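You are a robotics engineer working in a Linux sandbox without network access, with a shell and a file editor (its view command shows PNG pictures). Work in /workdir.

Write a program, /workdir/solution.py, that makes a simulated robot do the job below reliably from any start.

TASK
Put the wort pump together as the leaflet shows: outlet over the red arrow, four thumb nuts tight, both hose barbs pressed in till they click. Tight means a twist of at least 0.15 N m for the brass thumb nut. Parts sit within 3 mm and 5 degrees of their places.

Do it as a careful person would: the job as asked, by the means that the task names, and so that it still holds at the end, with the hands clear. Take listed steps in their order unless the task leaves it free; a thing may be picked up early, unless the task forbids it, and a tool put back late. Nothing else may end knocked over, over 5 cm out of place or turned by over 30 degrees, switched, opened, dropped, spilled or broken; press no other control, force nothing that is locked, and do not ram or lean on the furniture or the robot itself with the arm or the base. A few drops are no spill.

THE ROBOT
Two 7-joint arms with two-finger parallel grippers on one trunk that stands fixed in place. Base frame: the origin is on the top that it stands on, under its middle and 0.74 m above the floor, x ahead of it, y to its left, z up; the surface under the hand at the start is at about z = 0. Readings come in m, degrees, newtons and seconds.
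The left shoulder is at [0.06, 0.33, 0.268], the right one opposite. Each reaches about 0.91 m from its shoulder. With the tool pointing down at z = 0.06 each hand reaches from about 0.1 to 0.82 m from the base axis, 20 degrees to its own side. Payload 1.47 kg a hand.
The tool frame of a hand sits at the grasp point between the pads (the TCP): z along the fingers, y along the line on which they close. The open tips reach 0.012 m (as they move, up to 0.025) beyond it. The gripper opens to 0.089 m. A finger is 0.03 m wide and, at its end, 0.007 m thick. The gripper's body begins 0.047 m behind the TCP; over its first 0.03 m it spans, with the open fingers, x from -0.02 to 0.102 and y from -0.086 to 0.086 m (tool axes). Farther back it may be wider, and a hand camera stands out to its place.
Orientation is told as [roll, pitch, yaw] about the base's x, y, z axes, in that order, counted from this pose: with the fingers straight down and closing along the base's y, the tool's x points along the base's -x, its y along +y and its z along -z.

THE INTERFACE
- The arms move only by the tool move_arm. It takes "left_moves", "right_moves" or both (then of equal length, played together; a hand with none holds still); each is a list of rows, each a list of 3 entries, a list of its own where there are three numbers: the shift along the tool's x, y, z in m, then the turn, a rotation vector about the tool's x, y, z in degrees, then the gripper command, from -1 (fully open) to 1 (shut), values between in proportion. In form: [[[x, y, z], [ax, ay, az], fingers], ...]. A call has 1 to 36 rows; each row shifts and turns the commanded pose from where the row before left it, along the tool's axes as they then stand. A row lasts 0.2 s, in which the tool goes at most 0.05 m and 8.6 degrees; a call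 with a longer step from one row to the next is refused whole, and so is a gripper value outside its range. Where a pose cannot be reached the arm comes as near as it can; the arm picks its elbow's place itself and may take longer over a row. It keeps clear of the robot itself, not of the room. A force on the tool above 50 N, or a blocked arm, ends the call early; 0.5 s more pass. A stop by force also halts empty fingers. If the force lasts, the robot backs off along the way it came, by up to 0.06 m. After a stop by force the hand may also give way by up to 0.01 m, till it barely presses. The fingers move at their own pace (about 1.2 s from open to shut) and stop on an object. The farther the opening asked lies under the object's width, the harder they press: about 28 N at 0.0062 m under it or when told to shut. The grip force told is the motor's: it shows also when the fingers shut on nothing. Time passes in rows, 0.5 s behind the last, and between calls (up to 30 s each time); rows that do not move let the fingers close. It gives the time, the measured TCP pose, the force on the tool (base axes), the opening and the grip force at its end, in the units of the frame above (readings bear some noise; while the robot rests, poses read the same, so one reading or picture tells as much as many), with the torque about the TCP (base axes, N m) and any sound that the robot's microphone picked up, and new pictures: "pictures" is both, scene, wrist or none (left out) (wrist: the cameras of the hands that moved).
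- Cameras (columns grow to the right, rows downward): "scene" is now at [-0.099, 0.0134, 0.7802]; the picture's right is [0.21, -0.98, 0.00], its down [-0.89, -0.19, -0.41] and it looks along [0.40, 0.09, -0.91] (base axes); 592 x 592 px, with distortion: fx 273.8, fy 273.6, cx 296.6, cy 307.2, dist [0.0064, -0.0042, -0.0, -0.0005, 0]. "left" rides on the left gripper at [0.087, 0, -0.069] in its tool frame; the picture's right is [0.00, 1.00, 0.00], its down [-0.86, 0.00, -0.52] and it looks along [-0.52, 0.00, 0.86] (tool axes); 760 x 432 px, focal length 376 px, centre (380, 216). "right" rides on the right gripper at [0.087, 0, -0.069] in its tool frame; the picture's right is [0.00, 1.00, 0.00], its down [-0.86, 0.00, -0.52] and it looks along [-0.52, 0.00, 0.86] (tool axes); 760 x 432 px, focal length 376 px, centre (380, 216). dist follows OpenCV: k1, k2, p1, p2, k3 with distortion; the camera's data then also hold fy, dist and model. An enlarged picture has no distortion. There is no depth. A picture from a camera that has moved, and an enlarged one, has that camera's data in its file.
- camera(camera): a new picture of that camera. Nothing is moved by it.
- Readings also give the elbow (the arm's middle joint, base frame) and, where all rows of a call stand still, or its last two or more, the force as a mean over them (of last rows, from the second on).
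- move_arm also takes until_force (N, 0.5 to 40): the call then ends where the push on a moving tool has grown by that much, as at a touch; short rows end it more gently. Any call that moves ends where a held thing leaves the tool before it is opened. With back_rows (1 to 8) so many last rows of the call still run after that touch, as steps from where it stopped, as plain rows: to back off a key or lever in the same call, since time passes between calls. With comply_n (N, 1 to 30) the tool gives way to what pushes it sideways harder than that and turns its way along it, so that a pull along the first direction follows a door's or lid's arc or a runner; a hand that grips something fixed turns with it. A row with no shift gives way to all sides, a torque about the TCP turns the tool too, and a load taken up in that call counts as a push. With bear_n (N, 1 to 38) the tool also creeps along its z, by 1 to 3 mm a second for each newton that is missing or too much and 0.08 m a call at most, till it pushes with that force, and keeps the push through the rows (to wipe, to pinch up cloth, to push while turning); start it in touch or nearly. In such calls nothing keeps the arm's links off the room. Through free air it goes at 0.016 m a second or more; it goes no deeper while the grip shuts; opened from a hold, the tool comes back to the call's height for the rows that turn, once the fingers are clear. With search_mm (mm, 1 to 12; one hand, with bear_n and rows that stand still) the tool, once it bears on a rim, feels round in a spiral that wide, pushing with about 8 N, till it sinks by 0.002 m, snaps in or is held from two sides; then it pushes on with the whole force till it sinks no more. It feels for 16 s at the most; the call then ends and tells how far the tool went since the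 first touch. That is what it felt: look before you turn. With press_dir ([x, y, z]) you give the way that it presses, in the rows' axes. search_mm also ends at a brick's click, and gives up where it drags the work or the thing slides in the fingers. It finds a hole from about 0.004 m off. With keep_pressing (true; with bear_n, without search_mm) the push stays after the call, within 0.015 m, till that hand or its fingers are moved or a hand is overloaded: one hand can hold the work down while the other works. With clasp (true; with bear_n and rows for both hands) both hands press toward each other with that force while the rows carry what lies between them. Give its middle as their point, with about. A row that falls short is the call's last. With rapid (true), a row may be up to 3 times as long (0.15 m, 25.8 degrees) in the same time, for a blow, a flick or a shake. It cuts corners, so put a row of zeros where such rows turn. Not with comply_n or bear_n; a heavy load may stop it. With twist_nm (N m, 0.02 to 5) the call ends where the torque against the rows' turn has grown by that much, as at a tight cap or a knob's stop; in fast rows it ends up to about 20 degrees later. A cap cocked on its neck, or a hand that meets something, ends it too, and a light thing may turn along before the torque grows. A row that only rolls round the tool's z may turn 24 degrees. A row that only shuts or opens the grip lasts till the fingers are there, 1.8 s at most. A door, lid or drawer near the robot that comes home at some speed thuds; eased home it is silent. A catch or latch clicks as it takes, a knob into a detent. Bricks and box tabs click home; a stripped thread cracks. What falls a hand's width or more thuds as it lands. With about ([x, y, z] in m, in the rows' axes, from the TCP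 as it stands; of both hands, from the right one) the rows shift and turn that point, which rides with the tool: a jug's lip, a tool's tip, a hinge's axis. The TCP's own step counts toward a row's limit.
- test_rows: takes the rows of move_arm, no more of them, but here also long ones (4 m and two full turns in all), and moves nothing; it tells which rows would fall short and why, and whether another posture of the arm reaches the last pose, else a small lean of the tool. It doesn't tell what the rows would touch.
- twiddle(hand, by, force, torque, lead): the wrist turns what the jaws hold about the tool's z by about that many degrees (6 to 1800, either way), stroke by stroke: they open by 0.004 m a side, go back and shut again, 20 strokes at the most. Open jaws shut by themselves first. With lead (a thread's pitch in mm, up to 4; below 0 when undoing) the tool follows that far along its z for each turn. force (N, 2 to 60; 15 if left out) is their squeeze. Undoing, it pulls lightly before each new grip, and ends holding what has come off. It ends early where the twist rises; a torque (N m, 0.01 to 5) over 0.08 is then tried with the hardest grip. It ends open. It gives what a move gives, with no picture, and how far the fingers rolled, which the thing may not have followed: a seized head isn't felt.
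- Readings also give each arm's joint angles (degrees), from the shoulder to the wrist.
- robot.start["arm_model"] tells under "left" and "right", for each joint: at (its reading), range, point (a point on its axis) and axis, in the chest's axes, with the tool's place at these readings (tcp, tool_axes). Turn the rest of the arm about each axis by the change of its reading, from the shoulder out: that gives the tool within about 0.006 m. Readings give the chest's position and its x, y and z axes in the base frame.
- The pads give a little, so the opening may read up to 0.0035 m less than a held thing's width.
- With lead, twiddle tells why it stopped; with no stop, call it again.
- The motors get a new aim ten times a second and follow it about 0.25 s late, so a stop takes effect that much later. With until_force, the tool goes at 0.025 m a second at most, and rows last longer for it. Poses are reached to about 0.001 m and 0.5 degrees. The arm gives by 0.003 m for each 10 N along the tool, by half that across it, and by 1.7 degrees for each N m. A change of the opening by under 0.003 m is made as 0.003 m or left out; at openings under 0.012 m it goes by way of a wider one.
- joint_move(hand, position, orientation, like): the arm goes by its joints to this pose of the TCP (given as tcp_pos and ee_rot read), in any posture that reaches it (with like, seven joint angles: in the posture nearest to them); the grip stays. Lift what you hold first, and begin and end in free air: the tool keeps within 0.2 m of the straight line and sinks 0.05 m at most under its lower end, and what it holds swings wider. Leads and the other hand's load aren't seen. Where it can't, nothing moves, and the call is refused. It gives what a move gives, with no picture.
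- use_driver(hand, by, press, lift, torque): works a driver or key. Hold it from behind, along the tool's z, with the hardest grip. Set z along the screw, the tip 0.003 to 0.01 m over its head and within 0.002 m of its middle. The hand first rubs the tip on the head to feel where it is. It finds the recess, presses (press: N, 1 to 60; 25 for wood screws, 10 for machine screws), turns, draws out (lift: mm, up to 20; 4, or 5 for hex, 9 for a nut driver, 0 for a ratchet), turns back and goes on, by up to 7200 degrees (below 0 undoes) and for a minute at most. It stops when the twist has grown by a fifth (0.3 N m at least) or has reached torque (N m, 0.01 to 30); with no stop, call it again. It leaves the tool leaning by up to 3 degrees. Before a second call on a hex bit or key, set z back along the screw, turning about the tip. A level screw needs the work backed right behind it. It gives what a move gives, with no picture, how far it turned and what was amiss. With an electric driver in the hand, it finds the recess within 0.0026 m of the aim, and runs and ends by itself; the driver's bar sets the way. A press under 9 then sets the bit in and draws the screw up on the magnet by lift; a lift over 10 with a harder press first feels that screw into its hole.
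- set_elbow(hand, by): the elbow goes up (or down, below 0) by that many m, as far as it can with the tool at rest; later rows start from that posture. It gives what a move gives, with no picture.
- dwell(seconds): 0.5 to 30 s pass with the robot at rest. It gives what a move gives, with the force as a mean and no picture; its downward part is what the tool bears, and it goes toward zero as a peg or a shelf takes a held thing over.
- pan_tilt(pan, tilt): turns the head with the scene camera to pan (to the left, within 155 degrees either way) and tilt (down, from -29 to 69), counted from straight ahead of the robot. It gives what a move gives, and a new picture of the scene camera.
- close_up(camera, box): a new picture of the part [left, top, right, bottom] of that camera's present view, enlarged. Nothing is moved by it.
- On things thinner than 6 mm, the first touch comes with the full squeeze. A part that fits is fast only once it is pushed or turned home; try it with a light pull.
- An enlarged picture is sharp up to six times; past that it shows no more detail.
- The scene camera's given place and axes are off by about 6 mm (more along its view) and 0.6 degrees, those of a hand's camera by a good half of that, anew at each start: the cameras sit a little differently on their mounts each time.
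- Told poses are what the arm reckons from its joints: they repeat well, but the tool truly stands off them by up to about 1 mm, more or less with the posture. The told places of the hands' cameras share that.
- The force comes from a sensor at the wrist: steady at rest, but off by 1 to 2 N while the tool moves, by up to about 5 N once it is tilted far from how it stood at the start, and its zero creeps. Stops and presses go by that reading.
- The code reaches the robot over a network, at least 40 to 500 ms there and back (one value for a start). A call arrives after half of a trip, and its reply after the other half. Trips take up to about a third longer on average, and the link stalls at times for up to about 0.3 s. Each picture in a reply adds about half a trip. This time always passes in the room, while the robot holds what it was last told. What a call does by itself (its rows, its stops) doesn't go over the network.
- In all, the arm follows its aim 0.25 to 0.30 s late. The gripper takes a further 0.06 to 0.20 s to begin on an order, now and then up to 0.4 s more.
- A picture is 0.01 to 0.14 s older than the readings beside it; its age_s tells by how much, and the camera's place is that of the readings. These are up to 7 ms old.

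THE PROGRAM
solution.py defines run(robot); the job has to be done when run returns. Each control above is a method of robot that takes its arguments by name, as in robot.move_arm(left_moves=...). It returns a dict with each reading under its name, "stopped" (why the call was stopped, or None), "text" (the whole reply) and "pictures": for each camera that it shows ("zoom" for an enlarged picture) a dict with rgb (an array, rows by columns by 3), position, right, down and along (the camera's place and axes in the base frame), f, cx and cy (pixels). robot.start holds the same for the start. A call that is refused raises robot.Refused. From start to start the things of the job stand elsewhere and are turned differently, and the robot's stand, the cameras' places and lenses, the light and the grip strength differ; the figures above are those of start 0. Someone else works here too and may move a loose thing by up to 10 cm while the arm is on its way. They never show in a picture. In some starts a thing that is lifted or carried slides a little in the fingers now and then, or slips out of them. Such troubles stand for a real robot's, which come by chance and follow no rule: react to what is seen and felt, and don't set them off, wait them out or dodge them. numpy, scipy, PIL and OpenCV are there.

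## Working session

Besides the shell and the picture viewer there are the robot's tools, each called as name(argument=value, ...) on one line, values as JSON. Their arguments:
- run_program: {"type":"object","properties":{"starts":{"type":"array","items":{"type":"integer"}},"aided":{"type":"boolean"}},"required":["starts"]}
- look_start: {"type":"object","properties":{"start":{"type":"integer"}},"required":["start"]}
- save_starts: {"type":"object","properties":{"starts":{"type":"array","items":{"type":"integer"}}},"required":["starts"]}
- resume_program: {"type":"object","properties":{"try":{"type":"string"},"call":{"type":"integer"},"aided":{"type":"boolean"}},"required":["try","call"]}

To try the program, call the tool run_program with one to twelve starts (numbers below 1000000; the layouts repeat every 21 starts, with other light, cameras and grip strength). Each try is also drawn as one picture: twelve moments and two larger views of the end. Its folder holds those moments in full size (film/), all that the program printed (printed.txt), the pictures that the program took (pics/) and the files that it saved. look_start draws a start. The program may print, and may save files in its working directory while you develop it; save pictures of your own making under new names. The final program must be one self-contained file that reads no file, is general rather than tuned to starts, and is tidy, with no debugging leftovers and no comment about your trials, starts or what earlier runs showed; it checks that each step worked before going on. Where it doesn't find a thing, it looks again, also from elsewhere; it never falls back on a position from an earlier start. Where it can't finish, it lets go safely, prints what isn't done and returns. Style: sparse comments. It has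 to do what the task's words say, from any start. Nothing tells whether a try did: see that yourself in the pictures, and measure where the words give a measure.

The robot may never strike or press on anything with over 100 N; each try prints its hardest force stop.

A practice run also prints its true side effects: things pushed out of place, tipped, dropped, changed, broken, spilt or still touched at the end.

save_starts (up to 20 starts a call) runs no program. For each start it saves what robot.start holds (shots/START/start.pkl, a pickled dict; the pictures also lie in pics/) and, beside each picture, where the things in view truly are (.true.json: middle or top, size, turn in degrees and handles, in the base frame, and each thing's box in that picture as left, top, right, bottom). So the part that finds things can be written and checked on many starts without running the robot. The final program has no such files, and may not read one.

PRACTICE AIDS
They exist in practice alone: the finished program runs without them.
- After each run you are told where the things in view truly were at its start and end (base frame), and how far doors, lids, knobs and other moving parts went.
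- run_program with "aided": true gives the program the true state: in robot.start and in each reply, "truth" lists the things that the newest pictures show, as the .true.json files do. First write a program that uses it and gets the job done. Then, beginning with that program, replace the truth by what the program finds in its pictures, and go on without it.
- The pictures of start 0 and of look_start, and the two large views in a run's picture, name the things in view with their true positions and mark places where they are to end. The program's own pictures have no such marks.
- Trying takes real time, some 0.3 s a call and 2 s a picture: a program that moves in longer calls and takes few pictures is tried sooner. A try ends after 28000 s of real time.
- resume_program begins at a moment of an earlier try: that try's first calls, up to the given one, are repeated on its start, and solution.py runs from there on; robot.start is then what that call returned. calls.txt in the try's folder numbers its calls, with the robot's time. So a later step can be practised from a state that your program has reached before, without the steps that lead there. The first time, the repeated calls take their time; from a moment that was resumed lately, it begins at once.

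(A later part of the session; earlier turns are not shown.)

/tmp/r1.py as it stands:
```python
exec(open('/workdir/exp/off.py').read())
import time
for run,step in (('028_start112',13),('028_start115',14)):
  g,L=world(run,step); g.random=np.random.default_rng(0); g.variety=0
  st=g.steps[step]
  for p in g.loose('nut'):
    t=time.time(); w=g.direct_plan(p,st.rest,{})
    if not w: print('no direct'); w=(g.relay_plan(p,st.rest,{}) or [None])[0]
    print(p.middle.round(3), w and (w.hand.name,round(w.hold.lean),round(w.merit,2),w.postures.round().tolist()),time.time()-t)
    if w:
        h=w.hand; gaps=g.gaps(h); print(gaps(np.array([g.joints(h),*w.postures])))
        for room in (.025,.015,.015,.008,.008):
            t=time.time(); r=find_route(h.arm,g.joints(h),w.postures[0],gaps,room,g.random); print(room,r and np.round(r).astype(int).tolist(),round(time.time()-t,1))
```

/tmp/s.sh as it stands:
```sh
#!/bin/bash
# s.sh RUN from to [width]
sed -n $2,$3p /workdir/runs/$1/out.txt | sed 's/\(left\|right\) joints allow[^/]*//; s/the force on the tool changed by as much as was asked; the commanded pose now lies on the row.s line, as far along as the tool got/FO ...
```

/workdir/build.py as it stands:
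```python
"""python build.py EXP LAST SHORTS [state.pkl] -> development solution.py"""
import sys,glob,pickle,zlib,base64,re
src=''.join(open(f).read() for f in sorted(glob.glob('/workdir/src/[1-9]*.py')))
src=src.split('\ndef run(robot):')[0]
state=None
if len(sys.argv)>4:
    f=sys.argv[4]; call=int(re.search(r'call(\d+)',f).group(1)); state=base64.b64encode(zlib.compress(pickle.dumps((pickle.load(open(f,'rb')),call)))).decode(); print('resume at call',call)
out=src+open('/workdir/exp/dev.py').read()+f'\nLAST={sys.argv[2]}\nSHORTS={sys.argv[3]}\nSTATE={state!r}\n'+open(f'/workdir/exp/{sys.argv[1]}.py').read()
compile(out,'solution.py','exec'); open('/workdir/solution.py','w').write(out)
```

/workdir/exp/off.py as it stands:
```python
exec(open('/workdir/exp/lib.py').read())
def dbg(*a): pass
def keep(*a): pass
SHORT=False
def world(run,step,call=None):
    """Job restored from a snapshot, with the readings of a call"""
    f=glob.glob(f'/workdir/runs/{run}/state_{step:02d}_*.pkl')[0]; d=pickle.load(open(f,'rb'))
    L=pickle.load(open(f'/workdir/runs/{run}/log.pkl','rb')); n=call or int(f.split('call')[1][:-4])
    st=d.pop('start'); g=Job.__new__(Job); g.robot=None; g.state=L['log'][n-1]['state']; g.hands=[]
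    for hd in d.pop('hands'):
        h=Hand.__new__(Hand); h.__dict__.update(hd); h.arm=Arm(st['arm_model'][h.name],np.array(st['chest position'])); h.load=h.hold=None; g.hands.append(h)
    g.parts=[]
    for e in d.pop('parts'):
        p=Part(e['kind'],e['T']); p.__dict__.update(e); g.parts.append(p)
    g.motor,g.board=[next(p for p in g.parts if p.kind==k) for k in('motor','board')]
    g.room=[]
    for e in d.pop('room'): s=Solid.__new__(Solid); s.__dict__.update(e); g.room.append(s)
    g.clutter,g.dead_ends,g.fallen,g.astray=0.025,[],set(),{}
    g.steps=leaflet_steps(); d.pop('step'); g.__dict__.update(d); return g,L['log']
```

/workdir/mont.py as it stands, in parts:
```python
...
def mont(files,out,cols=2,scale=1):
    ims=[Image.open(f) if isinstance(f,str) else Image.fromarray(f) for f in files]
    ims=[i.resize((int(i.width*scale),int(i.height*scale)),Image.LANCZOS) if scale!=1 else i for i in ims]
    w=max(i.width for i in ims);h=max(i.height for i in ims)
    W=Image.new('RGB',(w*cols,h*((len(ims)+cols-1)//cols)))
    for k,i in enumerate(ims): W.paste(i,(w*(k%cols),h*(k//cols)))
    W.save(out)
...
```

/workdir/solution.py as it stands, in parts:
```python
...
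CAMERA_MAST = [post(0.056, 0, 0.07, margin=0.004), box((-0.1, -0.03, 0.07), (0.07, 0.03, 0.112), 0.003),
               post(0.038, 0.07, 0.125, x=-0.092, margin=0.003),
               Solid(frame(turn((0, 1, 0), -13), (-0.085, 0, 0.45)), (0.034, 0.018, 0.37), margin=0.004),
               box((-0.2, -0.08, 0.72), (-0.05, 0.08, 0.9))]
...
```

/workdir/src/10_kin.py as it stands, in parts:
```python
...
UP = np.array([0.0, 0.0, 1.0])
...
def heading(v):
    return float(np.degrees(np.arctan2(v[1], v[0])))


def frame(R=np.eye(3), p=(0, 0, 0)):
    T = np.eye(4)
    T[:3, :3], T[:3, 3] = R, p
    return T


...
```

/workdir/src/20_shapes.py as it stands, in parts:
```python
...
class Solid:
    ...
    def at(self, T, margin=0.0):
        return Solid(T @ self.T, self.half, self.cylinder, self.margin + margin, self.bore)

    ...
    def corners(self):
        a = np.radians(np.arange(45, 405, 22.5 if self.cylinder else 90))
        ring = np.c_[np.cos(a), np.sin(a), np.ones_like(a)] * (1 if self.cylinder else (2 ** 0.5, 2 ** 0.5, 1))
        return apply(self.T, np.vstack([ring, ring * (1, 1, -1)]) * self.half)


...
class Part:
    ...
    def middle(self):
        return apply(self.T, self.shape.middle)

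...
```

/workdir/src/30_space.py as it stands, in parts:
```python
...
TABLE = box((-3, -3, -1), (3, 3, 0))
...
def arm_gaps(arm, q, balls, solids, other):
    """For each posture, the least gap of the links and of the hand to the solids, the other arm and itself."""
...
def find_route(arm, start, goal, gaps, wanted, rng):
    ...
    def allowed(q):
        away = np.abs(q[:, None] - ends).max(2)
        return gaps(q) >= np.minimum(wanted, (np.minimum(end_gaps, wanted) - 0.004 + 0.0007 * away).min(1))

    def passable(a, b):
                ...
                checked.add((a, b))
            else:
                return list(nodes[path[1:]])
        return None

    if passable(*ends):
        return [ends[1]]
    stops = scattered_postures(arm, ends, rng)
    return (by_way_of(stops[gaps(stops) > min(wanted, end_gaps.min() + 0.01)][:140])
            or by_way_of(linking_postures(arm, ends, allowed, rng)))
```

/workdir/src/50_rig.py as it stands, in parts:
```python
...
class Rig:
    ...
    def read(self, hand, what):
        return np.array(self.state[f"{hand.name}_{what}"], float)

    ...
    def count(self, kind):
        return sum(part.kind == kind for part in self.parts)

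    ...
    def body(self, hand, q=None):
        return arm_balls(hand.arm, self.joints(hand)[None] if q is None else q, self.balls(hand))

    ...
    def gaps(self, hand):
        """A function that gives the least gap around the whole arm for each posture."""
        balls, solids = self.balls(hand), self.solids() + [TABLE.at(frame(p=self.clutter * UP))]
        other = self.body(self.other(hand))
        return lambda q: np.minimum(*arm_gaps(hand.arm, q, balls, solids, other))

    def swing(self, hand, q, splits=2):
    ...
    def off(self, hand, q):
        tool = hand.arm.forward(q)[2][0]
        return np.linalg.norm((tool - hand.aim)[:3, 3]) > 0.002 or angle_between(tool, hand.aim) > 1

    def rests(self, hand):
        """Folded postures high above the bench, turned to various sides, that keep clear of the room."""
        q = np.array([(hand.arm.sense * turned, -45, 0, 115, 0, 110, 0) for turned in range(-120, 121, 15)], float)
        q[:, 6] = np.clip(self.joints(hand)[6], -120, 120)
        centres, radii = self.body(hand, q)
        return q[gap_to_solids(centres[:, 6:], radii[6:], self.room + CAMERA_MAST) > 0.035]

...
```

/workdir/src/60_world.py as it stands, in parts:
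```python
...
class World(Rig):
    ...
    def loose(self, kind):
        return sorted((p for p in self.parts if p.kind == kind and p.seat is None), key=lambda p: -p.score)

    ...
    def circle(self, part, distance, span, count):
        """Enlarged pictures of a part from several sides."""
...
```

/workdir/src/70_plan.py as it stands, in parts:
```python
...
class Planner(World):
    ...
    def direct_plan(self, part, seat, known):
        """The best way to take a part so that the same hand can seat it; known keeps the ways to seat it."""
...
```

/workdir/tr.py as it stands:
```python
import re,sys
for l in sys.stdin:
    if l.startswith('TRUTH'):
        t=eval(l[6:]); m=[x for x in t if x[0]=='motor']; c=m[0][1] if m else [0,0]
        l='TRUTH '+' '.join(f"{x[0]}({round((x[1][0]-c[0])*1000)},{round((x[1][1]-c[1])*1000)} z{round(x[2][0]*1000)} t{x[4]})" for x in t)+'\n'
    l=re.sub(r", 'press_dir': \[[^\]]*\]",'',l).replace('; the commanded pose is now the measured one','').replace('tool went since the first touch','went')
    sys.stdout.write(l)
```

```bash
cd /workdir; cat > /tmp/ed.py <<'E'
def sub(f,a,b,n=1):
    f='/workdir/src/'+f; s=open(f).read(); assert s.count(a)>=1,(f,a); assert n==0 or s.count(a)==n,(f,a,s.count(a)); open(f,'w').write(s.replace(a,b))
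E
python - <<'E'
exec(open('/tmp/ed.py').read())
sub('50_rig.py','''        """A function that gives the least gap around the whole arm for each posture."""
        balls, solids = self.balls(hand), self.solids() + [TABLE.at(frame(p=self.clutter * UP))]
        other = self.body(self.other(hand))
        return lambda q: np.minimum(*arm_gaps(hand.arm, q, balls, solids, other))
''','''        """A function that gives for each posture the room around the links, around the hand, and above the clutter."""
        balls, solids, other = self.balls(hand), self.solids() + [TABLE], self.body(self.other(hand))

        def measure(q):
            centres, radii = self.body(hand, q)
            return np.c_[(*arm_gaps(hand.arm, q, balls, solids, other),
                          (centres[..., 2] - radii)[:, 6:].min(1) - self.clutter)]

        return measure
''')
sub('30_space.py','''        away = np.abs(q[:, None] - ends).max(2)
        return gaps(q) >= np.minimum(wanted, (np.minimum(end_gaps, wanted) - 0.004 + 0.0007 * away).min(1))
''','''        away = np.abs(q[:, None] - ends).max(2, keepdims=True)
        return (gaps(q) >= np.minimum(wanted, (np.minimum(end_gaps, wanted) - 0.004 + 0.0007 * away).min(1))).all(1)
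''')
sub('30_space.py','stops[gaps(stops) > min(wanted, end_gaps.min() + 0.01)][:140]','stops[(gaps(stops) > np.minimum(wanted, end_gaps.min(0) + 0.01)).all(1)][:140]')
E
sed -i 's/print(gaps(np.array(\[g.joints(h),\*w.postures\])))/print(gaps(np.array([g.joints(h),*w.postures])).round(3).tolist())/' /tmp/r1.py; python /tmp/r1.py
```

```text
[0.103 0.241 0.008] ('right', 47, np.float64(0.88), [[83.0, 16.0, 0.0, 131.0, 127.0, 20.0, -144.0], [85.0, 27.0, -1.0, 122.0, 133.0, 21.0, -149.0]]) 0.7681479454040527
[[0.063, 0.055, 0.173], [0.047, -0.014, 0.022], [0.043, -0.001, -0.018]]
0.025 [[73, -10, -3, 149, 90, 25, -117], [83, 16, 0, 131, 127, 20, -144]] 0.3
0.015 [[69, 0, -5, 141, 88, 29, -119], [83, 16, 0, 131, 127, 20, -144]] 0.1
0.015 [[71, 16, -2, 116, 77, 27, -102], [79, 8, -1, 139, 117, 22, -139], [83, 16, 0, 131, 127, 20, -144]] 0.4
0.008 [[71, -1, -3, 142, 93, 26, -121], [83, 16, 0, 131, 127, 20, -144]] 0.2
0.008 [[69, 3, -4, 138, 92, 28, -122], [83, 16, 0, 131, 127, 20, -144]] 0.1
[-0.035 -0.116  0.008] ('right', 0, np.float64(1.42), [[114.0, -38.0, 0.0, 173.0, 0.0, 45.0, 84.0], [114.0, -19.0, 0.0, 176.0, 0.0, 23.0, 84.0]]) 0.27126288414001465
[[0.063, 0.055, 0.173], [0.046, 0.027, 0.048], [0.046, 0.002, -0.02]]
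0.025 [[68, 2, -26, 112, 4, 63, 144], [84, -38, 11, 173, 0, 62, 120], [114, -38, 0, 173, 0, 45, 84]] 2.5
0.015 [[80, -38, 0, 173, 0, 66, 84], [114, -38, 0, 173, 0, 45, 84]] 2.4
0.015 [[103, -24, -13, 157, -23, 69, 107], [105, -29, -18, 169, -10, 60, 85], [114, -38, 0, 173, 0, 45, 84]] 2.9
0.008 [[77, -32, -5, 173, 0, 58, 95], [114, -38, 0, 173, 0, 45, 84]] 2.9
0.008 [[101, -11, -40, 137, 4, 76, 126], [114, -38, -21, 173, 0, 58, 94], [114, -38, 0, 173, 0, 45, 84]] 2.2
[ 0.082 -0.239  0.008] ('left', 47, np.float64(0.91), [[79.0, 17.0, 0.0, 131.0, 103.0, 29.0, -136.0], [81.0, 27.0, 1.0, 123.0, 110.0, 28.0, -141.0]]) 0.7191870212554932
[[0.2, 0.055, 0.172], [0.075, -0.014, 0.022], [0.048, -0.001, -0.018]]
0.025 [[72, 7, -6, 139, 88, 37, -130], [79, 17, 0, 131, 103, 29, -136]] 0.1
0.015 [[76, 7, -3, 137, 89, 33, -125], [79, 17, 0, 131, 103, 29, -136]] 0.1
0.015 [[73, -13, -4, 155, 84, 34, -123], [79, 17, 0, 131, 103, 29, -136]] 0.2
0.008 [[72, 10, -5, 133, 85, 36, -125], [79, 17, 0, 131, 103, 29, -136]] 0.1
0.008 [[70, 8, -7, 142, 90, 39, -136], [79, 17, 0, 131, 103, 29, -136]] 0.1
```

```bash
cd /workdir; cat > /tmp/r6.py <<'E'
exec(open('/workdir/exp/off.py').read())
for run,step in (('028_start112',13),('028_start115',14)):
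  g,L=world(run,step); g.random=np.random.default_rng(0); g.variety=0
  p=g.loose('nut')[0]; w=g.direct_plan(p,g.steps[step].rest,{}); h=w.hand; o=g.other(h)
  c,r=g.body(h,w.postures); R=g.rests(o); B,rr=g.body(o,R)
  for q,b in zip(R,B):
      d=np.linalg.norm(c[:,:,None]-b[None,None,5:],axis=3)-r[:,None]-rr[5:]; k=np.unravel_index(np.argmin(d),d.shape)
      print(q[0],round(d.min(),3),(k[1]-20,k[2]+5),end=' | ')
  print()
E
python /tmp/r6.py
```

```text
90.0 0.058 (np.int64(-8), np.int64(57)) | 75.0 0.066 (np.int64(-6), np.int64(49)) | 60.0 0.073 (np.int64(-8), np.int64(21)) | 45.0 0.061 (np.int64(1), np.int64(5)) | 30.0 0.045 (np.int64(1), np.int64(5)) | 15.0 0.03 (np.int64(1), np.int64(5)) | -0.0 0.019 (np.int64(1), np.int64(5)) | -15.0 0.012 (np.int64(1), np.int64(5)) | -30.0 0.013 (np.int64(1), np.int64(5)) | -45.0 0.019 (np.int64(1), np.int64(5)) | -60.0 0.031 (np.int64(1), np.int64(5)) | -75.0 0.046 (np.int64(1), np.int64(5)) | -90.0 0.059 (np.int64(1), np.int64(5)) | -105.0 0.062 (np.int64(-6), np.int64(8)) | -120.0 0.078 (np.int64(-4), np.int64(8)) | 
-120.0 0.079 (np.int64(-3), np.int64(8)) | -105.0 0.066 (np.int64(-6), np.int64(8)) | -90.0 0.061 (np.int64(1), np.int64(5)) | -75.0 0.045 (np.int64(1), np.int64(5)) | -60.0 0.03 (np.int64(1), np.int64(5)) | -15.0 0.008 (np.int64(1), np.int64(5)) | 0.0 0.013 (np.int64(1), np.int64(5)) | 15.0 0.023 (np.int64(1), np.int64(5)) | 30.0 0.037 (np.int64(1), np.int64(5)) | 45.0 0.052 (np.int64(1), np.int64(5)) | 60.0 0.064 (np.int64(1), np.int64(5)) | 75.0 0.07 (np.int64(-6), np.int64(43)) | 90.0 0.061 (np.int64(-8), np.int64(57)) | 
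```

```bash
cd /workdir; python build.py e7 17 '[11,12,13,14]'
```

```text
(no output)
```

run_program(starts=[118,119,120,121,122,123,124,112,115], aided=true)

```text
start 118: the program ran to its end; ended at 1050 s after 580 calls; force stops 0; side effects: none; picture: runs/029_start118/film.png
truly, at the start (base frame, m): pump motor middle [0.347, 0.031, 0.065], turned -16.0 degrees; pump housing middle [0.52, 0.115, 0.025], turned -168.0 degrees; ceramic shaft middle [0.123, -0.195, 0.028], turned -141.0 degrees; thrust washer middle [0.089, -0.152, 0.039], turned -141.0 degrees; impeller middle [0.164, 0.192, 0.012], turned 4.0 degrees; thrust washer middle [0.054, -0.109, 0.039], turned -141.0 degrees; housing seal middle [0.156, -0.059, 0.039], turned -141.0 degrees; pump cover middle [0.726, 0.179, 0.014], turned -140.0 degrees; stud sleeve middle [0.537, 0.328, 0.009], turned 60.0 degrees; stud sleeve middle [0.566, 0.287, 0.009], turned -26.0 degrees; stud sleeve middle [0.442, 0.206, 0.009], turned 132.0 degrees; stud sleeve middle [0.47, 0.246, 0.009], turned 28.0 degrees; brass thumb nut middle [0.312, 0.219, 0.008], turned 72.0 degrees; brass thumb nut middle [0.237, 0.267, 0.008], turned -73.0 degrees; brass thumb nut middle [0.294, -0.154, 0.008], turned -104.0 degrees; brass thumb nut middle [0.22, 0.148, 0.008], turned 8.0 degrees
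truly, at the end (base frame, m): pump motor middle [0.347, 0.031, 0.065], turned -16.0 degrees; pump housing middle [0.361, 0.028, 0.091], turned -16.0 degrees; pump cover middle [0.347, 0.032, 0.126], turned 164.0 degrees; brass thumb nut middle [0.37, -0.011, 0.133], turned 178.0 degrees; brass thumb nut middle [0.323, 0.073, 0.133], turned 37.0 degrees; brass thumb nut middle [0.389, 0.055, 0.133], turned 36.0 degrees; brass thumb nut middle [0.304, 0.008, 0.133], turned 88.0 degrees; blue hose barb middle [0.347, 0.032, 0.151], turned -166.0 degrees; red hose barb middle [0.03, -0.213, 0.011], turned 14.0 degrees; pump parts board middle [0.143, -0.108, 0.021], turned -141.0 degrees
Trying again: the jaws did not close on the housing.
Trying again: no way to take the red barb.
Trying again: no way to take the red barb.
Trying again: no way to take the red barb.
Trying again: no way to take the red barb.
Trying again: no way to take the red barb.
Trying again: no way to take the red barb.
Trying again: no way to take the red barb.
Trying again: no way to take the red barb.
ERR at 16

start 119: the program ran to its end; ended at 775 s after 502 calls; force stops 0; side effects: none; picture: runs/029_start119/film.png
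truly, at the start (base frame, m): pump motor middle [0.35, 0.116, 0.065], turned -93.0 degrees; pump housing middle [0.481, 0.495, 0.025], turned -83.0 degrees; ceramic shaft middle [0.49, -0.257, 0.028], turned -90.0 degrees; thrust washer middle [0.435, -0.258, 0.039], turned -90.0 degrees; impeller middle [0.212, 0.188, 0.012], turned -38.0 degrees; thrust washer middle [0.38, -0.258, 0.039], turned -90.0 degrees; housing seal middle [0.404, -0.148, 0.039], turned -90.0 degrees; pump cover middle [0.316, 0.386, 0.014], turned -33.0 degrees; stud sleeve middle [0.434, 0.239, 0.009], turned -59.0 degrees; stud sleeve middle [0.318, 0.268, 0.009], turned 154.0 degrees; stud sleeve middle [0.242, 0.121, 0.009], turned -158.0 degrees; stud sleeve middle [0.44, 0.064, 0.009], turned 100.0 degrees; brass thumb nut middle [0.365, -0.342, 0.008], turned 75.0 degrees; brass thumb nut middle [0.294, -0.111, 0.008], turned -36.0 degrees; brass thumb nut middle [0.349, -0.038, 0.008], turned -120.0 degrees; brass thumb nut middle [0.312, -0.305, 0.008], turned 87.0 degrees
truly, at the end (base frame, m): pump motor middle [0.35, 0.116, 0.065], turned -93.0 degrees; pump housing middle [0.35, 0.101, 0.091], turned -92.0 degrees; pump cover middle [0.35, 0.117, 0.126], turned -3.0 degrees; stud sleeve middle [0.382, 0.081, 0.103], turned 76.0 degrees; stud sleeve middle [0.314, 0.084, 0.103], turned 127.0 degrees; brass thumb nut middle [0.385, 0.148, 0.133], turned -132.0 degrees; brass thumb nut middle [0.317, 0.152, 0.133], turned 73.0 degrees; brass thumb nut middle [0.382, 0.081, 0.133], turned 4.0 degrees; brass thumb nut middle [0.314, 0.084, 0.133], turned -105.0 degrees; blue hose barb middle [0.35, 0.117, 0.151], turned -137.0 degrees; red hose barb middle [0.347, 0.054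, 0.127], turned -122.0 degrees

start 120: the program ran to its end; ended at 1135 s after 566 calls; force stops 0; side effects: none; picture: runs/029_start120/film.png
truly, at the start (base frame, m): pump motor middle [0.307, -0.067, 0.065], turned -96.0 degrees; pump housing middle [0.394, 0.22, 0.025], turned 150.0 degrees; ceramic shaft middle [0.501, -0.416, 0.028], turned -91.0 degrees; thrust washer middle [0.446, -0.416, 0.039], turned -91.0 degrees; impeller middle [0.499, 0.062, 0.012], turned 14.0 degrees; thrust washer middle [0.391, -0.415, 0.039], turned -91.0 degrees; housing seal middle [0.417, -0.306, 0.039], turned -91.0 degrees; pump cover middle [0.553, 0.209, 0.014], turned -90.0 degrees; stud sleeve middle [0.129, 0.059, 0.009], turned -37.0 degrees; stud sleeve middle [0.493, -0.075, 0.009], turned -73.0 degrees; brass thumb nut middle [0.543, -0.524, 0.008], turned 131.0 degrees; brass thumb nut middle [0.25, -0.227, 0.008], turned 163.0 degrees; blue hose barb middle [0.341, -0.348, 0.011], turned 122.0 degrees; red hose barb middle [0.457, -0.517, 0.011], turned 45.0 degrees; pump parts board middle [0.446, -0.346, 0.021], turned -91.0 degrees; leaflet middle [0.657, -0.128, 0.133], turned -91.0 degrees
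truly, at the end (base frame, m): pump motor middle [0.307, -0.067, 0.065], turned -96.0 degrees; pump housing middle [0.306, -0.082, 0.091], turned -95.0 degrees; pump cover middle [0.308, -0.067, 0.126], turned -96.0 degrees; brass thumb nut middle [0.27, -0.098, 0.133], turned -69.0 degrees; brass thumb nut middle [0.344, -0.037, 0.133], turned -53.0 degrees; brass thumb nut middle [0.277, -0.03, 0.133], turned -69.0 degrees; brass thumb nut middle [0.337, -0.105, 0.133], turned -77.0 degrees; blue hose barb middle [0.341, -0.348, 0.011], turned 122.0 degrees; red hose barb middle [0.457, -0.517, 0.011], turned 45.0 degrees; pump parts board middle [0.446, -0.346, 0.021], turned -91.0 degrees; leaflet middle [0.657, -0.128, 0.133], turned -91.0 degrees
Trying again: the jaws did not close on the housing.
Trying again: the nut has left the right hand.
Trying again: the nut has left the right hand.
Trying again: no way to take the blue barb.
Trying again: no way to take the blue barb.
Trying again: no way to take the blue barb.
Trying again: no way to take the blue barb.
Trying again: no way to take the blue barb.
Trying again: no way to take the blue barb.
Trying again: no way to take the blue barb.
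Trying again: no way to take the blue barb.
ERR at 15

start 121: the program ran to its end; ended at 466 s after 180 calls; force stops 0; side effects: none; picture: runs/029_start121/film.png
truly, at the start (base frame, m): pump motor middle [0.37, 0.183, 0.065], turned -70.0 degrees; pump housing middle [0.433, 0.424, 0.025], turned 56.0 degrees; ceramic shaft middle [0.48, -0.105, 0.028], turned -80.0 degrees; thrust washer middle [0.426, -0.115, 0.039], turned -80.0 degrees; thrust washer middle [0.372, -0.125, 0.039], turned -80.0 degrees; housing seal middle [0.377, -0.012, 0.039], turned -80.0 degrees; pump cover middle [0.497, 0.656, 0.014], turned 140.0 degrees; stud sleeve middle [0.172, 0.042, 0.009], turned 21.0 degrees; stud sleeve middle [0.616, 0.43, 0.009], turned 154.0 degrees; stud sleeve middle [0.196, 0.164, 0.009], turned 85.0 degrees; brass thumb nut middle [0.179, 0.23, 0.008], turned 105.0 degrees; brass thumb nut middle [0.442, -0.255, 0.008], turned -25.0 degrees; brass thumb nut middle [0.129, -0.139, 0.008], turned 167.0 degrees; blue hose barb middle [0.415, -0.175, 0.011], turned -41.0 degrees; red hose barb middle [0.247, 0.1, 0.011], turned -59.0 degrees; pump parts board middle [0.414, -0.046, 0.021], turned -80.0 degrees
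truly, at the end (base frame, m): pump motor middle [0.37, 0.183, 0.065], turned -70.0 degrees; pump housing middle [0.376, 0.168, 0.091], turned -70.0 degrees; ceramic shaft middle [0.371, 0.182, 0.093], turned -13.0 degrees; thrust washer middle [0.426, -0.115, 0.039], turned -80.0 degrees; impeller middle [0.309, 0.557, 0.012], turned 74.0 degrees; housing seal middle [0.377, -0.012, 0.039], turned -80.0 degrees; pump cover middle [0.497, 0.656, 0.014], turned 140.0 degrees; stud sleeve middle [0.172, 0.042, 0.009], turned 21.0 degrees; stud sleeve middle [0.236, 0.002, 0.009], turned -117.0 degrees; stud sleeve middle [0.616, 0.43, 0.009], turned 154.0 degrees; stud sleeve middle [0.196, 0.164, 0.009], turned 85.0 degrees; brass thumb nut middle [0.227, 0.36, 0.008], turned 178.0 degrees; brass thumb nut middle [0.179, 0.23, 0.008], turned 105.0 degrees; brass thumb nut middle [0.442, -0.255, 0.008], turned -25.0 degrees; brass thumb nut middle [0.129, -0.139, 0.008], turned 167.0 degrees; blue hose barb middle [0.415, -0.175, 0.011], turned -41.0 degrees
Trying again: the impeller has left the left hand.
Trying again: the jaws did not close on the sleeve.
Trying again: the sleeve does not look as it should.
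Trying again: the sleeve does not look as it should.
Trying again: the sleeve does not look as it should.
Trying again: the sleeve does not look as it should.
Trying again: the sleeve does not look as it should.
Trying again: the sleeve does not look as it should.
ERR at 3

start 122: the program ran to its end; ended at 1040 s after 584 calls; force stops 0; side effects: none; picture: runs/029_start122/film.png
truly, at the start (base frame, m): pump motor middle [0.405, -0.119, 0.065], turned 110.0 degrees; pump housing middle [0.422, 0.064, 0.025], turned -89.0 degrees; ceramic shaft middle [0.466, -0.429, 0.028], turned -100.0 degrees; thrust washer middle [0.411, -0.42, 0.039], turned -100.0 degrees; impeller middle [0.253, 0.043, 0.012], turned 132.0 degrees; thrust washer middle [0.357, -0.411, 0.039], turned -100.0 degrees; housing seal middle [0.4, -0.306, 0.039], turned -100.0 degrees; pump cover middle [0.507, 0.265, 0.014], turned 3.0 degrees; stud sleeve middle [0.519, -0.038, 0.009], turned 86.0 degrees; stud sleeve middle [0.162, -0.031, 0.009], turned 128.0 degrees; stud sleeve middle [0.429, 0.3, 0.009], turned -133.0 degrees; stud sleeve middle [0.428, 0.159, 0.009], turned -124.0 degrees; brass thumb nut middle [0.2, -0.082, 0.008], turned 89.0 degrees; brass thumb nut middle [0.268, -0.122, 0.008], turned -154.0 degrees; red hose barb middle [0.328, -0.276, 0.011], turned -144.0 degrees; pump parts board middle [0.423, -0.351, 0.021], turned -100.0 degrees
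truly, at the end (base frame, m): pump motor middle [0.405, -0.119, 0.065], turned 110.0 degrees; pump housing middle [0.401, -0.105, 0.091], turned 110.0 degrees; pump cover middle [0.405, -0.119, 0.126], turned -70.0 degrees; stud sleeve middle [0.449, -0.139, 0.103], turned 118.0 degrees; stud sleeve middle [0.385, -0.163, 0.103], turned 129.0 degrees; stud sleeve middle [0.426, -0.075, 0.103], turned -91.0 degrees; brass thumb nut middle [0.361, -0.098, 0.133], turned -152.0 degrees; brass thumb nut middle [0.384, -0.162, 0.133], turned 117.0 degrees; brass thumb nut middle [0.425, -0.075, 0.133], turned 98.0 degrees; brass thumb nut middle [0.448, -0.139, 0.133], turned 36.0 degrees; blue hose barb middle [0.405, -0.119, 0.151], turned 169.0 degrees; red hose barb middle [0.385, -0.061, 0.127], turned 79.0 degrees
Trying again: the impeller has left the right hand.
Trying again: the sleeve has left the right hand.
Trying again: the nut has left the right hand.

start 123: the program ran to its end; ended at 1227 s after 744 calls; force stops 1, the hardest at 50 N; side effects: none; picture: runs/029_start123/film.png
truly, at the start (base frame, m): pump motor middle [0.216, 0.134, 0.065], turned -66.0 degrees; pump housing middle [0.52, 0.148, 0.025], turned 32.0 degrees; thrust washer middle [0.111, -0.185, 0.039], turned -138.0 degrees; impeller middle [0.335, 0.358, 0.012], turned 79.0 degrees; thrust washer middle [0.074, -0.144, 0.039], turned -138.0 degrees; housing seal middle [0.172, -0.089, 0.039], turned -138.0 degrees; pump cover middle [0.688, 0.194, 0.014], turned 17.0 degrees; stud sleeve middle [0.444, 0.019, 0.009], turned 20.0 degrees; stud sleeve middle [0.42, 0.35, 0.009], turned 162.0 degrees; stud sleeve middle [0.428, -0.012, 0.009],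 turned -144.0 degrees; stud sleeve middle [0.309, 0.027, 0.009], turned 37.0 degrees; brass thumb nut middle [0.373, 0.273, 0.008], turned 35.0 degrees; brass thumb nut middle [-0.06, -0.138, 0.008], turned 10.0 degrees; brass thumb nut middle [0.352, -0.107, 0.008], turned -151.0 degrees; brass thumb nut middle [0.196, -0.323, 0.008], turned 87.0 degrees; blue hose barb middle [0.409, -0.015, 0.011], turned 163.0 degrees
truly, at the end (base frame, m): pump motor middle [0.217, 0.14, 0.065], turned -62.0 degrees; pump housing middle [0.224, 0.128, 0.091], turned -63.0 degrees; pump cover middle [0.218, 0.14, 0.126], turned 118.0 degrees; stud sleeve middle [0.203, 0.094, 0.103], turned 85.0 degrees; stud sleeve middle [0.264, 0.126, 0.103], turned -96.0 degrees; brass thumb nut middle [0.172, 0.154, 0.133], turned 97.0 degrees; brass thumb nut middle [0.203, 0.094, 0.133], turned 104.0 degrees; brass thumb nut middle [0.263, 0.126, 0.133], turned -13.0 degrees; brass thumb nut middle [0.232, 0.186, 0.133], turned 136.0 degrees; blue hose barb middle [0.218, 0.14, 0.151], turned -134.0 degrees; red hose barb middle [0.246, 0.086, 0.127], turned -16.0 degrees
Trying again: the housing has left the right hand.
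Trying again: the pump is not where it was.
Trying again: the pump is not where it was.
Trying again: the pump is not where it was.
Trying again: the pump is not where it was.
Trying again: the pump is not where it was.
Trying again: the pump is not where it was.
Trying again: the right arm stopped: stopped in row 5 (right hand): the force on the tool passed its limit at 50 N (the readings are from after the stop); the commanded pose is now the measured one.
Trying again: the sleeve lies otherwise than it seemed.
Trying again: the cover has left the left hand.

start 124: the program ran to its end; ended at 958 s after 617 calls; force stops 0; side effects: none; picture: runs/029_start124/film.png
truly, at the start (base frame, m): pump motor middle [0.248, 0.145, 0.065], turned 34.0 degrees; pump housing middle [0.432, 0.109, 0.025], turned -50.0 degrees; thrust washer middle [0.105, -0.17, 0.039], turned -140.0 degrees; impeller middle [0.525, 0.213, 0.012], turned -146.0 degrees; thrust washer middle [0.07, -0.127, 0.039], turned -140.0 degrees; housing seal middle [0.17, -0.076, 0.039], turned -140.0 degrees; pump cover middle [0.654, 0.315, 0.014], turned 36.0 degrees; stud sleeve middle [0.512, 0.355, 0.009], turned 91.0 degrees; stud sleeve middle [0.421, 0.249, 0.009], turned 19.0 degrees; stud sleeve middle [0.507, 0.137, 0.009], turned -146.0 degrees; brass thumb nut middle [0.184, 0.263, 0.008], turned 93.0 degrees; brass thumb nut middle [0.387, 0.009, 0.008], turned 84.0 degrees; brass thumb nut middle [-0.012, -0.173, 0.008], turned -159.0 degrees; brass thumb nut middle [0.114, 0.01, 0.008], turned 27.0 degrees; blue hose barb middle [0.344, -0.113, 0.011], turned 22.0 degrees; red hose barb middle [0.461, 0.005, 0.011], turned 40.0 degrees
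truly, at the end (base frame, m): pump motor middle [0.248, 0.145, 0.065], turned 34.0 degrees; pump housing middle [0.261, 0.153, 0.091], turned 34.0 degrees; pump cover middle [0.248, 0.144, 0.126], turned 34.0 degrees; stud sleeve middle [0.239, 0.097, 0.103], turned 53.0 degrees; stud sleeve middle [0.295, 0.135, 0.103], turned -81.0 degrees; stud sleeve middle [0.257, 0.192, 0.103], turned -142.0 degrees; brass thumb nut middle [0.296, 0.136, 0.133], turned 147.0 degrees; brass thumb nut middle [0.258, 0.192, 0.133], turned -175.0 degrees; brass thumb nut middle [0.201, 0.154, 0.133], turned 67.0 degrees; brass thumb nut middle [0.239, 0.098, 0.133], turned 97.0 degrees; blue hose barb middle [0.248, 0.144, 0.151], turned -157.0 degrees; red hose barb middle [0.3, 0.179, 0.127], turned -18.0 degrees
Trying again: the jaws did not close on the nut.
Trying again: the right arm refused a move: it found no way there; nothing moved.

start 112: the program ran to its end; ended at 906 s after 542 calls; force stops 0; side effects: none; picture: runs/029_start112/film.png
truly, at the start (base frame, m): pump motor middle [0.297, 0.105, 0.065], turned -142.0 degrees; pump housing middle [0.441, 0.212, 0.025], turned 169.0 degrees; thrust washer middle [0.085, -0.141, 0.039], turned -135.0 degrees; impeller middle [0.561, 0.252, 0.012], turned -148.0 degrees; thrust washer middle [0.046, -0.103, 0.039], turned -135.0 degrees; housing seal middle [0.141, -0.042, 0.039], turned -135.0 degrees; pump cover middle [0.51, 0.367, 0.014], turned -73.0 degrees; stud sleeve middle [0.203, 0.196, 0.009], turned 145.0 degrees; stud sleeve middle [0.331, 0.343, 0.009], turned 89.0 degrees; brass thumb nut middle [0.413, 0.076, 0.008], turned 127.0 degrees; brass thumb nut middle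 [0.26, -0.132, 0.008], turned -52.0 degrees; brass thumb nut middle [0.103, 0.241, 0.008], turned 114.0 degrees; brass thumb nut middle [-0.036, -0.115, 0.008], turned 88.0 degrees; blue hose barb middle [0.103, -0.246, 0.011], turned -30.0 degrees; red hose barb middle [0.213, 0.049, 0.011], turned -149.0 degrees; leaflet middle [0.54, -0.018, 0.133], turned -135.0 degrees
truly, at the end (base frame, m): pump motor middle [0.297, 0.105, 0.065], turned -142.0 degrees; pump housing middle [0.285, 0.096, 0.091], turned -142.0 degrees; pump cover middle [0.297, 0.105, 0.126], turned -142.0 degrees; stud sleeve middle [0.291, 0.058, 0.103], turned -131.0 degrees; stud sleeve middle [0.25, 0.112, 0.103], turned -69.0 degrees; brass thumb nut middle [0.29, 0.057, 0.133], turned -131.0 degrees; brass thumb nut middle [0.303, 0.153, 0.133], turned 138.0 degrees; brass thumb nut middle [0.344, 0.099, 0.133], turned -171.0 degrees; brass thumb nut middle [0.249, 0.111, 0.133], turned 85.0 degrees; blue hose barb middle [0.297, 0.105, 0.151], turned 153.0 degrees; red hose barb middle [0.248, 0.067, 0.127], turned -128.0 degrees

start 115: the program ran to its end; ended at 1140 s after 609 calls; force stops 0; side effects: none; picture: runs/029_start115/film.png
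truly, at the start (base frame, m): pump motor middle [0.256, 0.083, 0.065], turned -112.0 degrees; pump housing middle [0.626, 0.206, 0.025], turned -149.0 degrees; thrust washer middle [0.12, -0.177, 0.039], turned -135.0 degrees; impeller middle [0.064, 0.101, 0.012], turned -78.0 degrees; thrust washer middle [0.081, -0.138, 0.039], turned -135.0 degrees; housing seal middle [0.177, -0.078, 0.039], turned -135.0 degrees; pump cover middle [0.42, 0.296, 0.014], turned -175.0 degrees; stud sleeve middle [0.545, 0.346, 0.009], turned -48.0 degrees; stud sleeve middle [0.386, -0.018, 0.009], turned 46.0 degrees; stud sleeve middle [0.116, 0.024, 0.009], turned 50.0 degrees; stud sleeve middle [0.344, 0.242, 0.009], turned -42.0 degrees; brass thumb nut middle [0.415, 0.025, 0.008], turned 129.0 degrees; brass thumb nut middle [0.164, 0.17, 0.008], turned 129.0 degrees; brass thumb nut middle [-0.032, -0.14, 0.008], turned 111.0 degrees; brass thumb nut middle [0.082, -0.24, 0.008], turned -92.0 degrees; blue hose barb middle [0.298, -0.094, 0.011], turned -46.0 degrees
truly, at the end (base frame, m): pump motor middle [0.256, 0.083, 0.065], turned -112.0 degrees; pump housing middle [0.251, 0.068, 0.091], turned -112.0 degrees; pump cover middle [0.256, 0.082, 0.126], turned 158.0 degrees; stud sleeve middle [0.276, 0.038, 0.103], turned -65.0 degrees; stud sleeve middle [0.301, 0.101, 0.103], turned -63.0 degrees; brass thumb nut middle [0.275, 0.038, 0.133], turned -173.0 degrees; brass thumb nut middle [0.237, 0.127, 0.133], turned -154.0 degrees; brass thumb nut middle [0.212, 0.064, 0.133], turned -159.0 degrees; brass thumb nut middle [0.3, 0.102, 0.133], turned 9.0 degrees; blue hose barb middle [0.256, 0.082, 0.151], turned 169.0 degrees; red hose barb middle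 [0.045, -0.178, 0.011], turned 109.0 degrees; pump parts board middle [0.17, -0.127, 0.021], turned -135.0 degrees; blue trial flask middle [-0.191, -0.573, 0.05], turned -135.0 degrees
Trying again: the jaws did not close on the seal.
Trying again: no way to take the red barb.
Trying again: no way to take the red barb.
Trying again: no way to take the red barb.
Trying again: no way to take the red barb.
Trying again: no way to take the red barb.
Trying again: no way to take the red barb.
Trying again: no way to take the red barb.
Trying again: no way to take the red barb.
ERR at 16
```

```bash
cd /workdir; for s in 118 119 120 121 122 123 124 112 115; do echo -n "$s: "; grep "^real" runs/029_start$s/out.txt | tr '\n' ' '; done; echo; cat > /tmp/r7.py <<'E'
exec(open('/workdir/exp/off.py').read())
import matplotlib_stub if False else None
E
cat > /tmp/r7.py <<'E'
exec(open('/workdir/exp/off.py').read())
def top(g,centre,size=0.5,px=500,extra=()):
    im=np.full((px,px,3),255,np.uint8); f=lambda p:(int(px/2-(p[1]-centre[1])*px/size),int(px/2-(p[0]-centre[0])*px/size))
    for s,col in [(s,(150,150,150)) for s in g.room+CAMERA_MAST[:3]]+[(s,{'red barb':(255,0,0),'blue barb':(0,0,255),'nut':(200,160,0)}.get(p.kind,(0,0,0))) for p in g.parts for s in p.solids()]:
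        cv2.polylines(im,[cv2.convexHull(np.array([f(c) for c in s.corners()],np.int32))],True,col,1)
    for h in g.hands:
        for r in (0.054,0.064,0.081): cv2.circle(im,f(h.arm.base),int(r*px/size),(0,150,0),1)
    for c,r in extra: cv2.circle(im,f(c),int(r*px/size),(255,0,255),1)
    return im
if __name__=='__main__':
  ims=[]
  for run,step in (('029_start118',16),('029_start120',15),('029_start115',16)):
    g,L=world(run,step); g.random=np.random.default_rng(0); g.variety=0
    p=g.loose(g.steps[step].kind)[0]; print(run,p.middle.round(3),round(p.tilt),round(heading(p.T[:3,2])),[(q.kind,q.middle.round(3).tolist()) for q in g.parts if q.seat is None])
    ims.append(top(g,p.middle))
  mont(ims,'/workdir/pics/a.png',3,1)
E
python /tmp/r7.py
```

```text
118: real 2194 cpu 267 119: real 1589 cpu 75 120: real 2223 cpu 268 121: real 901 cpu 216 122: real 2222 cpu 128 123: real 2759 cpu 210 124: real 2160 cpu 125 112: real 1861 cpu 93 115: real 2335 cpu 200 
029_start118 [ 0.03  -0.213  0.011] 90 14 [('board', [0.143, -0.107, 0.014]), ('red barb', [0.03, -0.213, 0.011])]
029_start120 [ 0.341 -0.347  0.011] 90 122 [('board', [0.446, -0.345, 0.014]), ('blue barb', [0.341, -0.347, 0.011]), ('red barb', [0.459, -0.518, 0.011])]
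029_start115 [ 0.044 -0.177  0.011] 90 108 [('board', [0.169, -0.127, 0.014]), ('red barb', [0.044, -0.177, 0.011])]
```

View /workdir/pics/a.png

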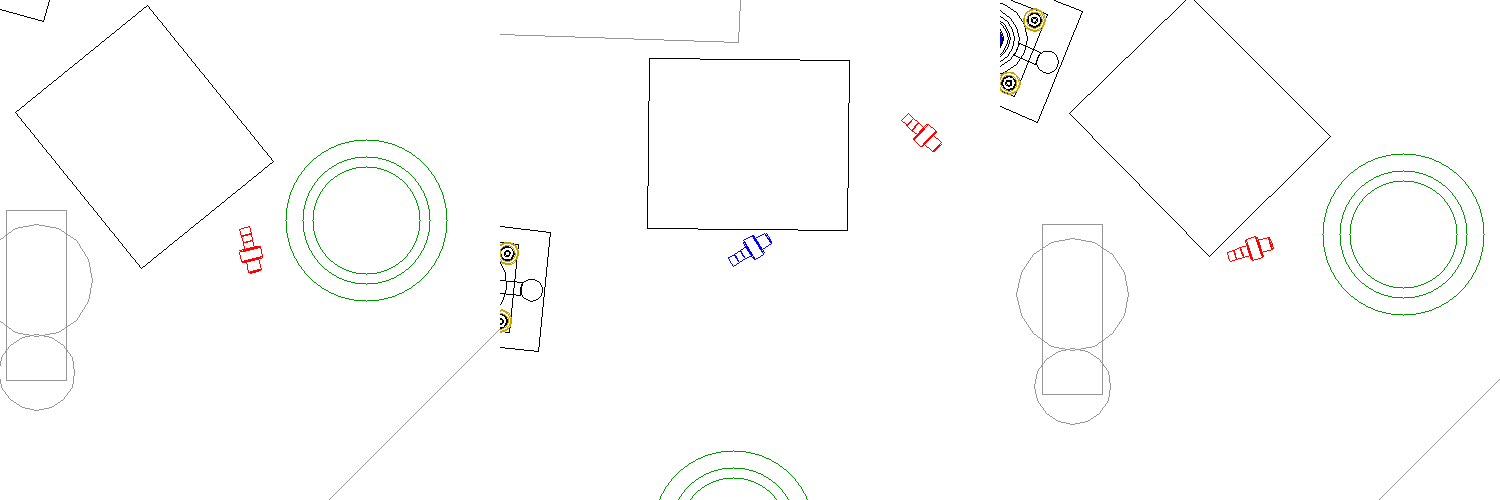

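```bash
cd /workdir; sed -n 1,232p src/20_shapes.py | grep -n "barb" ; grep -n "def barb" -A14 src/20_shapes.py; grep -n "^class Part" -A45 src/20_shapes.py; grep -n "def posed" -A5 src/20_shapes.py
```

```text
149:    barb = Shape(45, 14).lathe((5.3, 0), (6.45, 1.1), (6.45, 12), (10, 12), (11, 13), (11, 23), (10, 24), (6.5, 24),
170:        "red barb": barb,
171:        "blue barb": barb,
177:          "red barb": 1, "blue barb": 1}
181:class Part:
182-    """A part in its frame. One that may have fallen is doubtful till it has been located from several sides."""
183-
184-    def __init__(self, kind, T, score=0.0):
185-        self.kind, self.T, self.shape, self.score = kind, T, SHAPES[kind], score
186-        self.seat = None
187-        self.doubtful = self.located = False
188-
189-    @property
190-    def middle(self):
191-        return apply(self.T, self.shape.middle)
192-
193-    @property
194-    def tilt(self):
195-        return float(np.degrees(np.arccos(np.clip(self.T[2, 2], -1, 1))))
196-
197-    @property
198-    def bottom(self):
199-        return min(solid.corners()[:, 2].min() for solid in self.solids())
200-
201-    def solids(self, margin=0.0):
202-        return [solid.at(self.T, margin) for solid in self.shape.solids]
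203-
204-    def halo(self):
205-        """Points around the part's top, from which to tell how much of it would show."""
206-        a = np.radians(np.arange(0, 360, 30))
207-        top = max(solid.corners()[:, 2].max() for solid in self.solids())
208-        return np.c_[self.middle[:2] + self.shape.radius * np.c_[np.cos(a), np.sin(a)], 0 * a + top + 0.001]
209-
210-
211-def posed(kind, R, middle):
212-    return frame(R, middle - R @ SHAPES[kind].middle)
213-
214-
215-class Stack:
216-    """The motor with the parts on it, as one shape."""
217-
218-    middle, radius = SHAPES["motor"].middle, SHAPES["motor"].radius
219-
220-    def __init__(self, fitted):
221-        self.members = [(SHAPES["motor"], np.eye(4))] + [(part.shape, part.seat) for part in fitted]
222-
223-    def edges(self, eye):
224-        solids = [[s.at(seat) for s in shape.solids] for shape, seat in self.members]
225-        points, tangents = [], []
226-        for i, (shape, seat) in enumerate(self.members):
211:def posed(kind, R, middle):
212-    return frame(R, middle - R @ SHAPES[kind].middle)
213-
214-
215-class Stack:
216-    """The motor with the parts on it, as one shape."""
```

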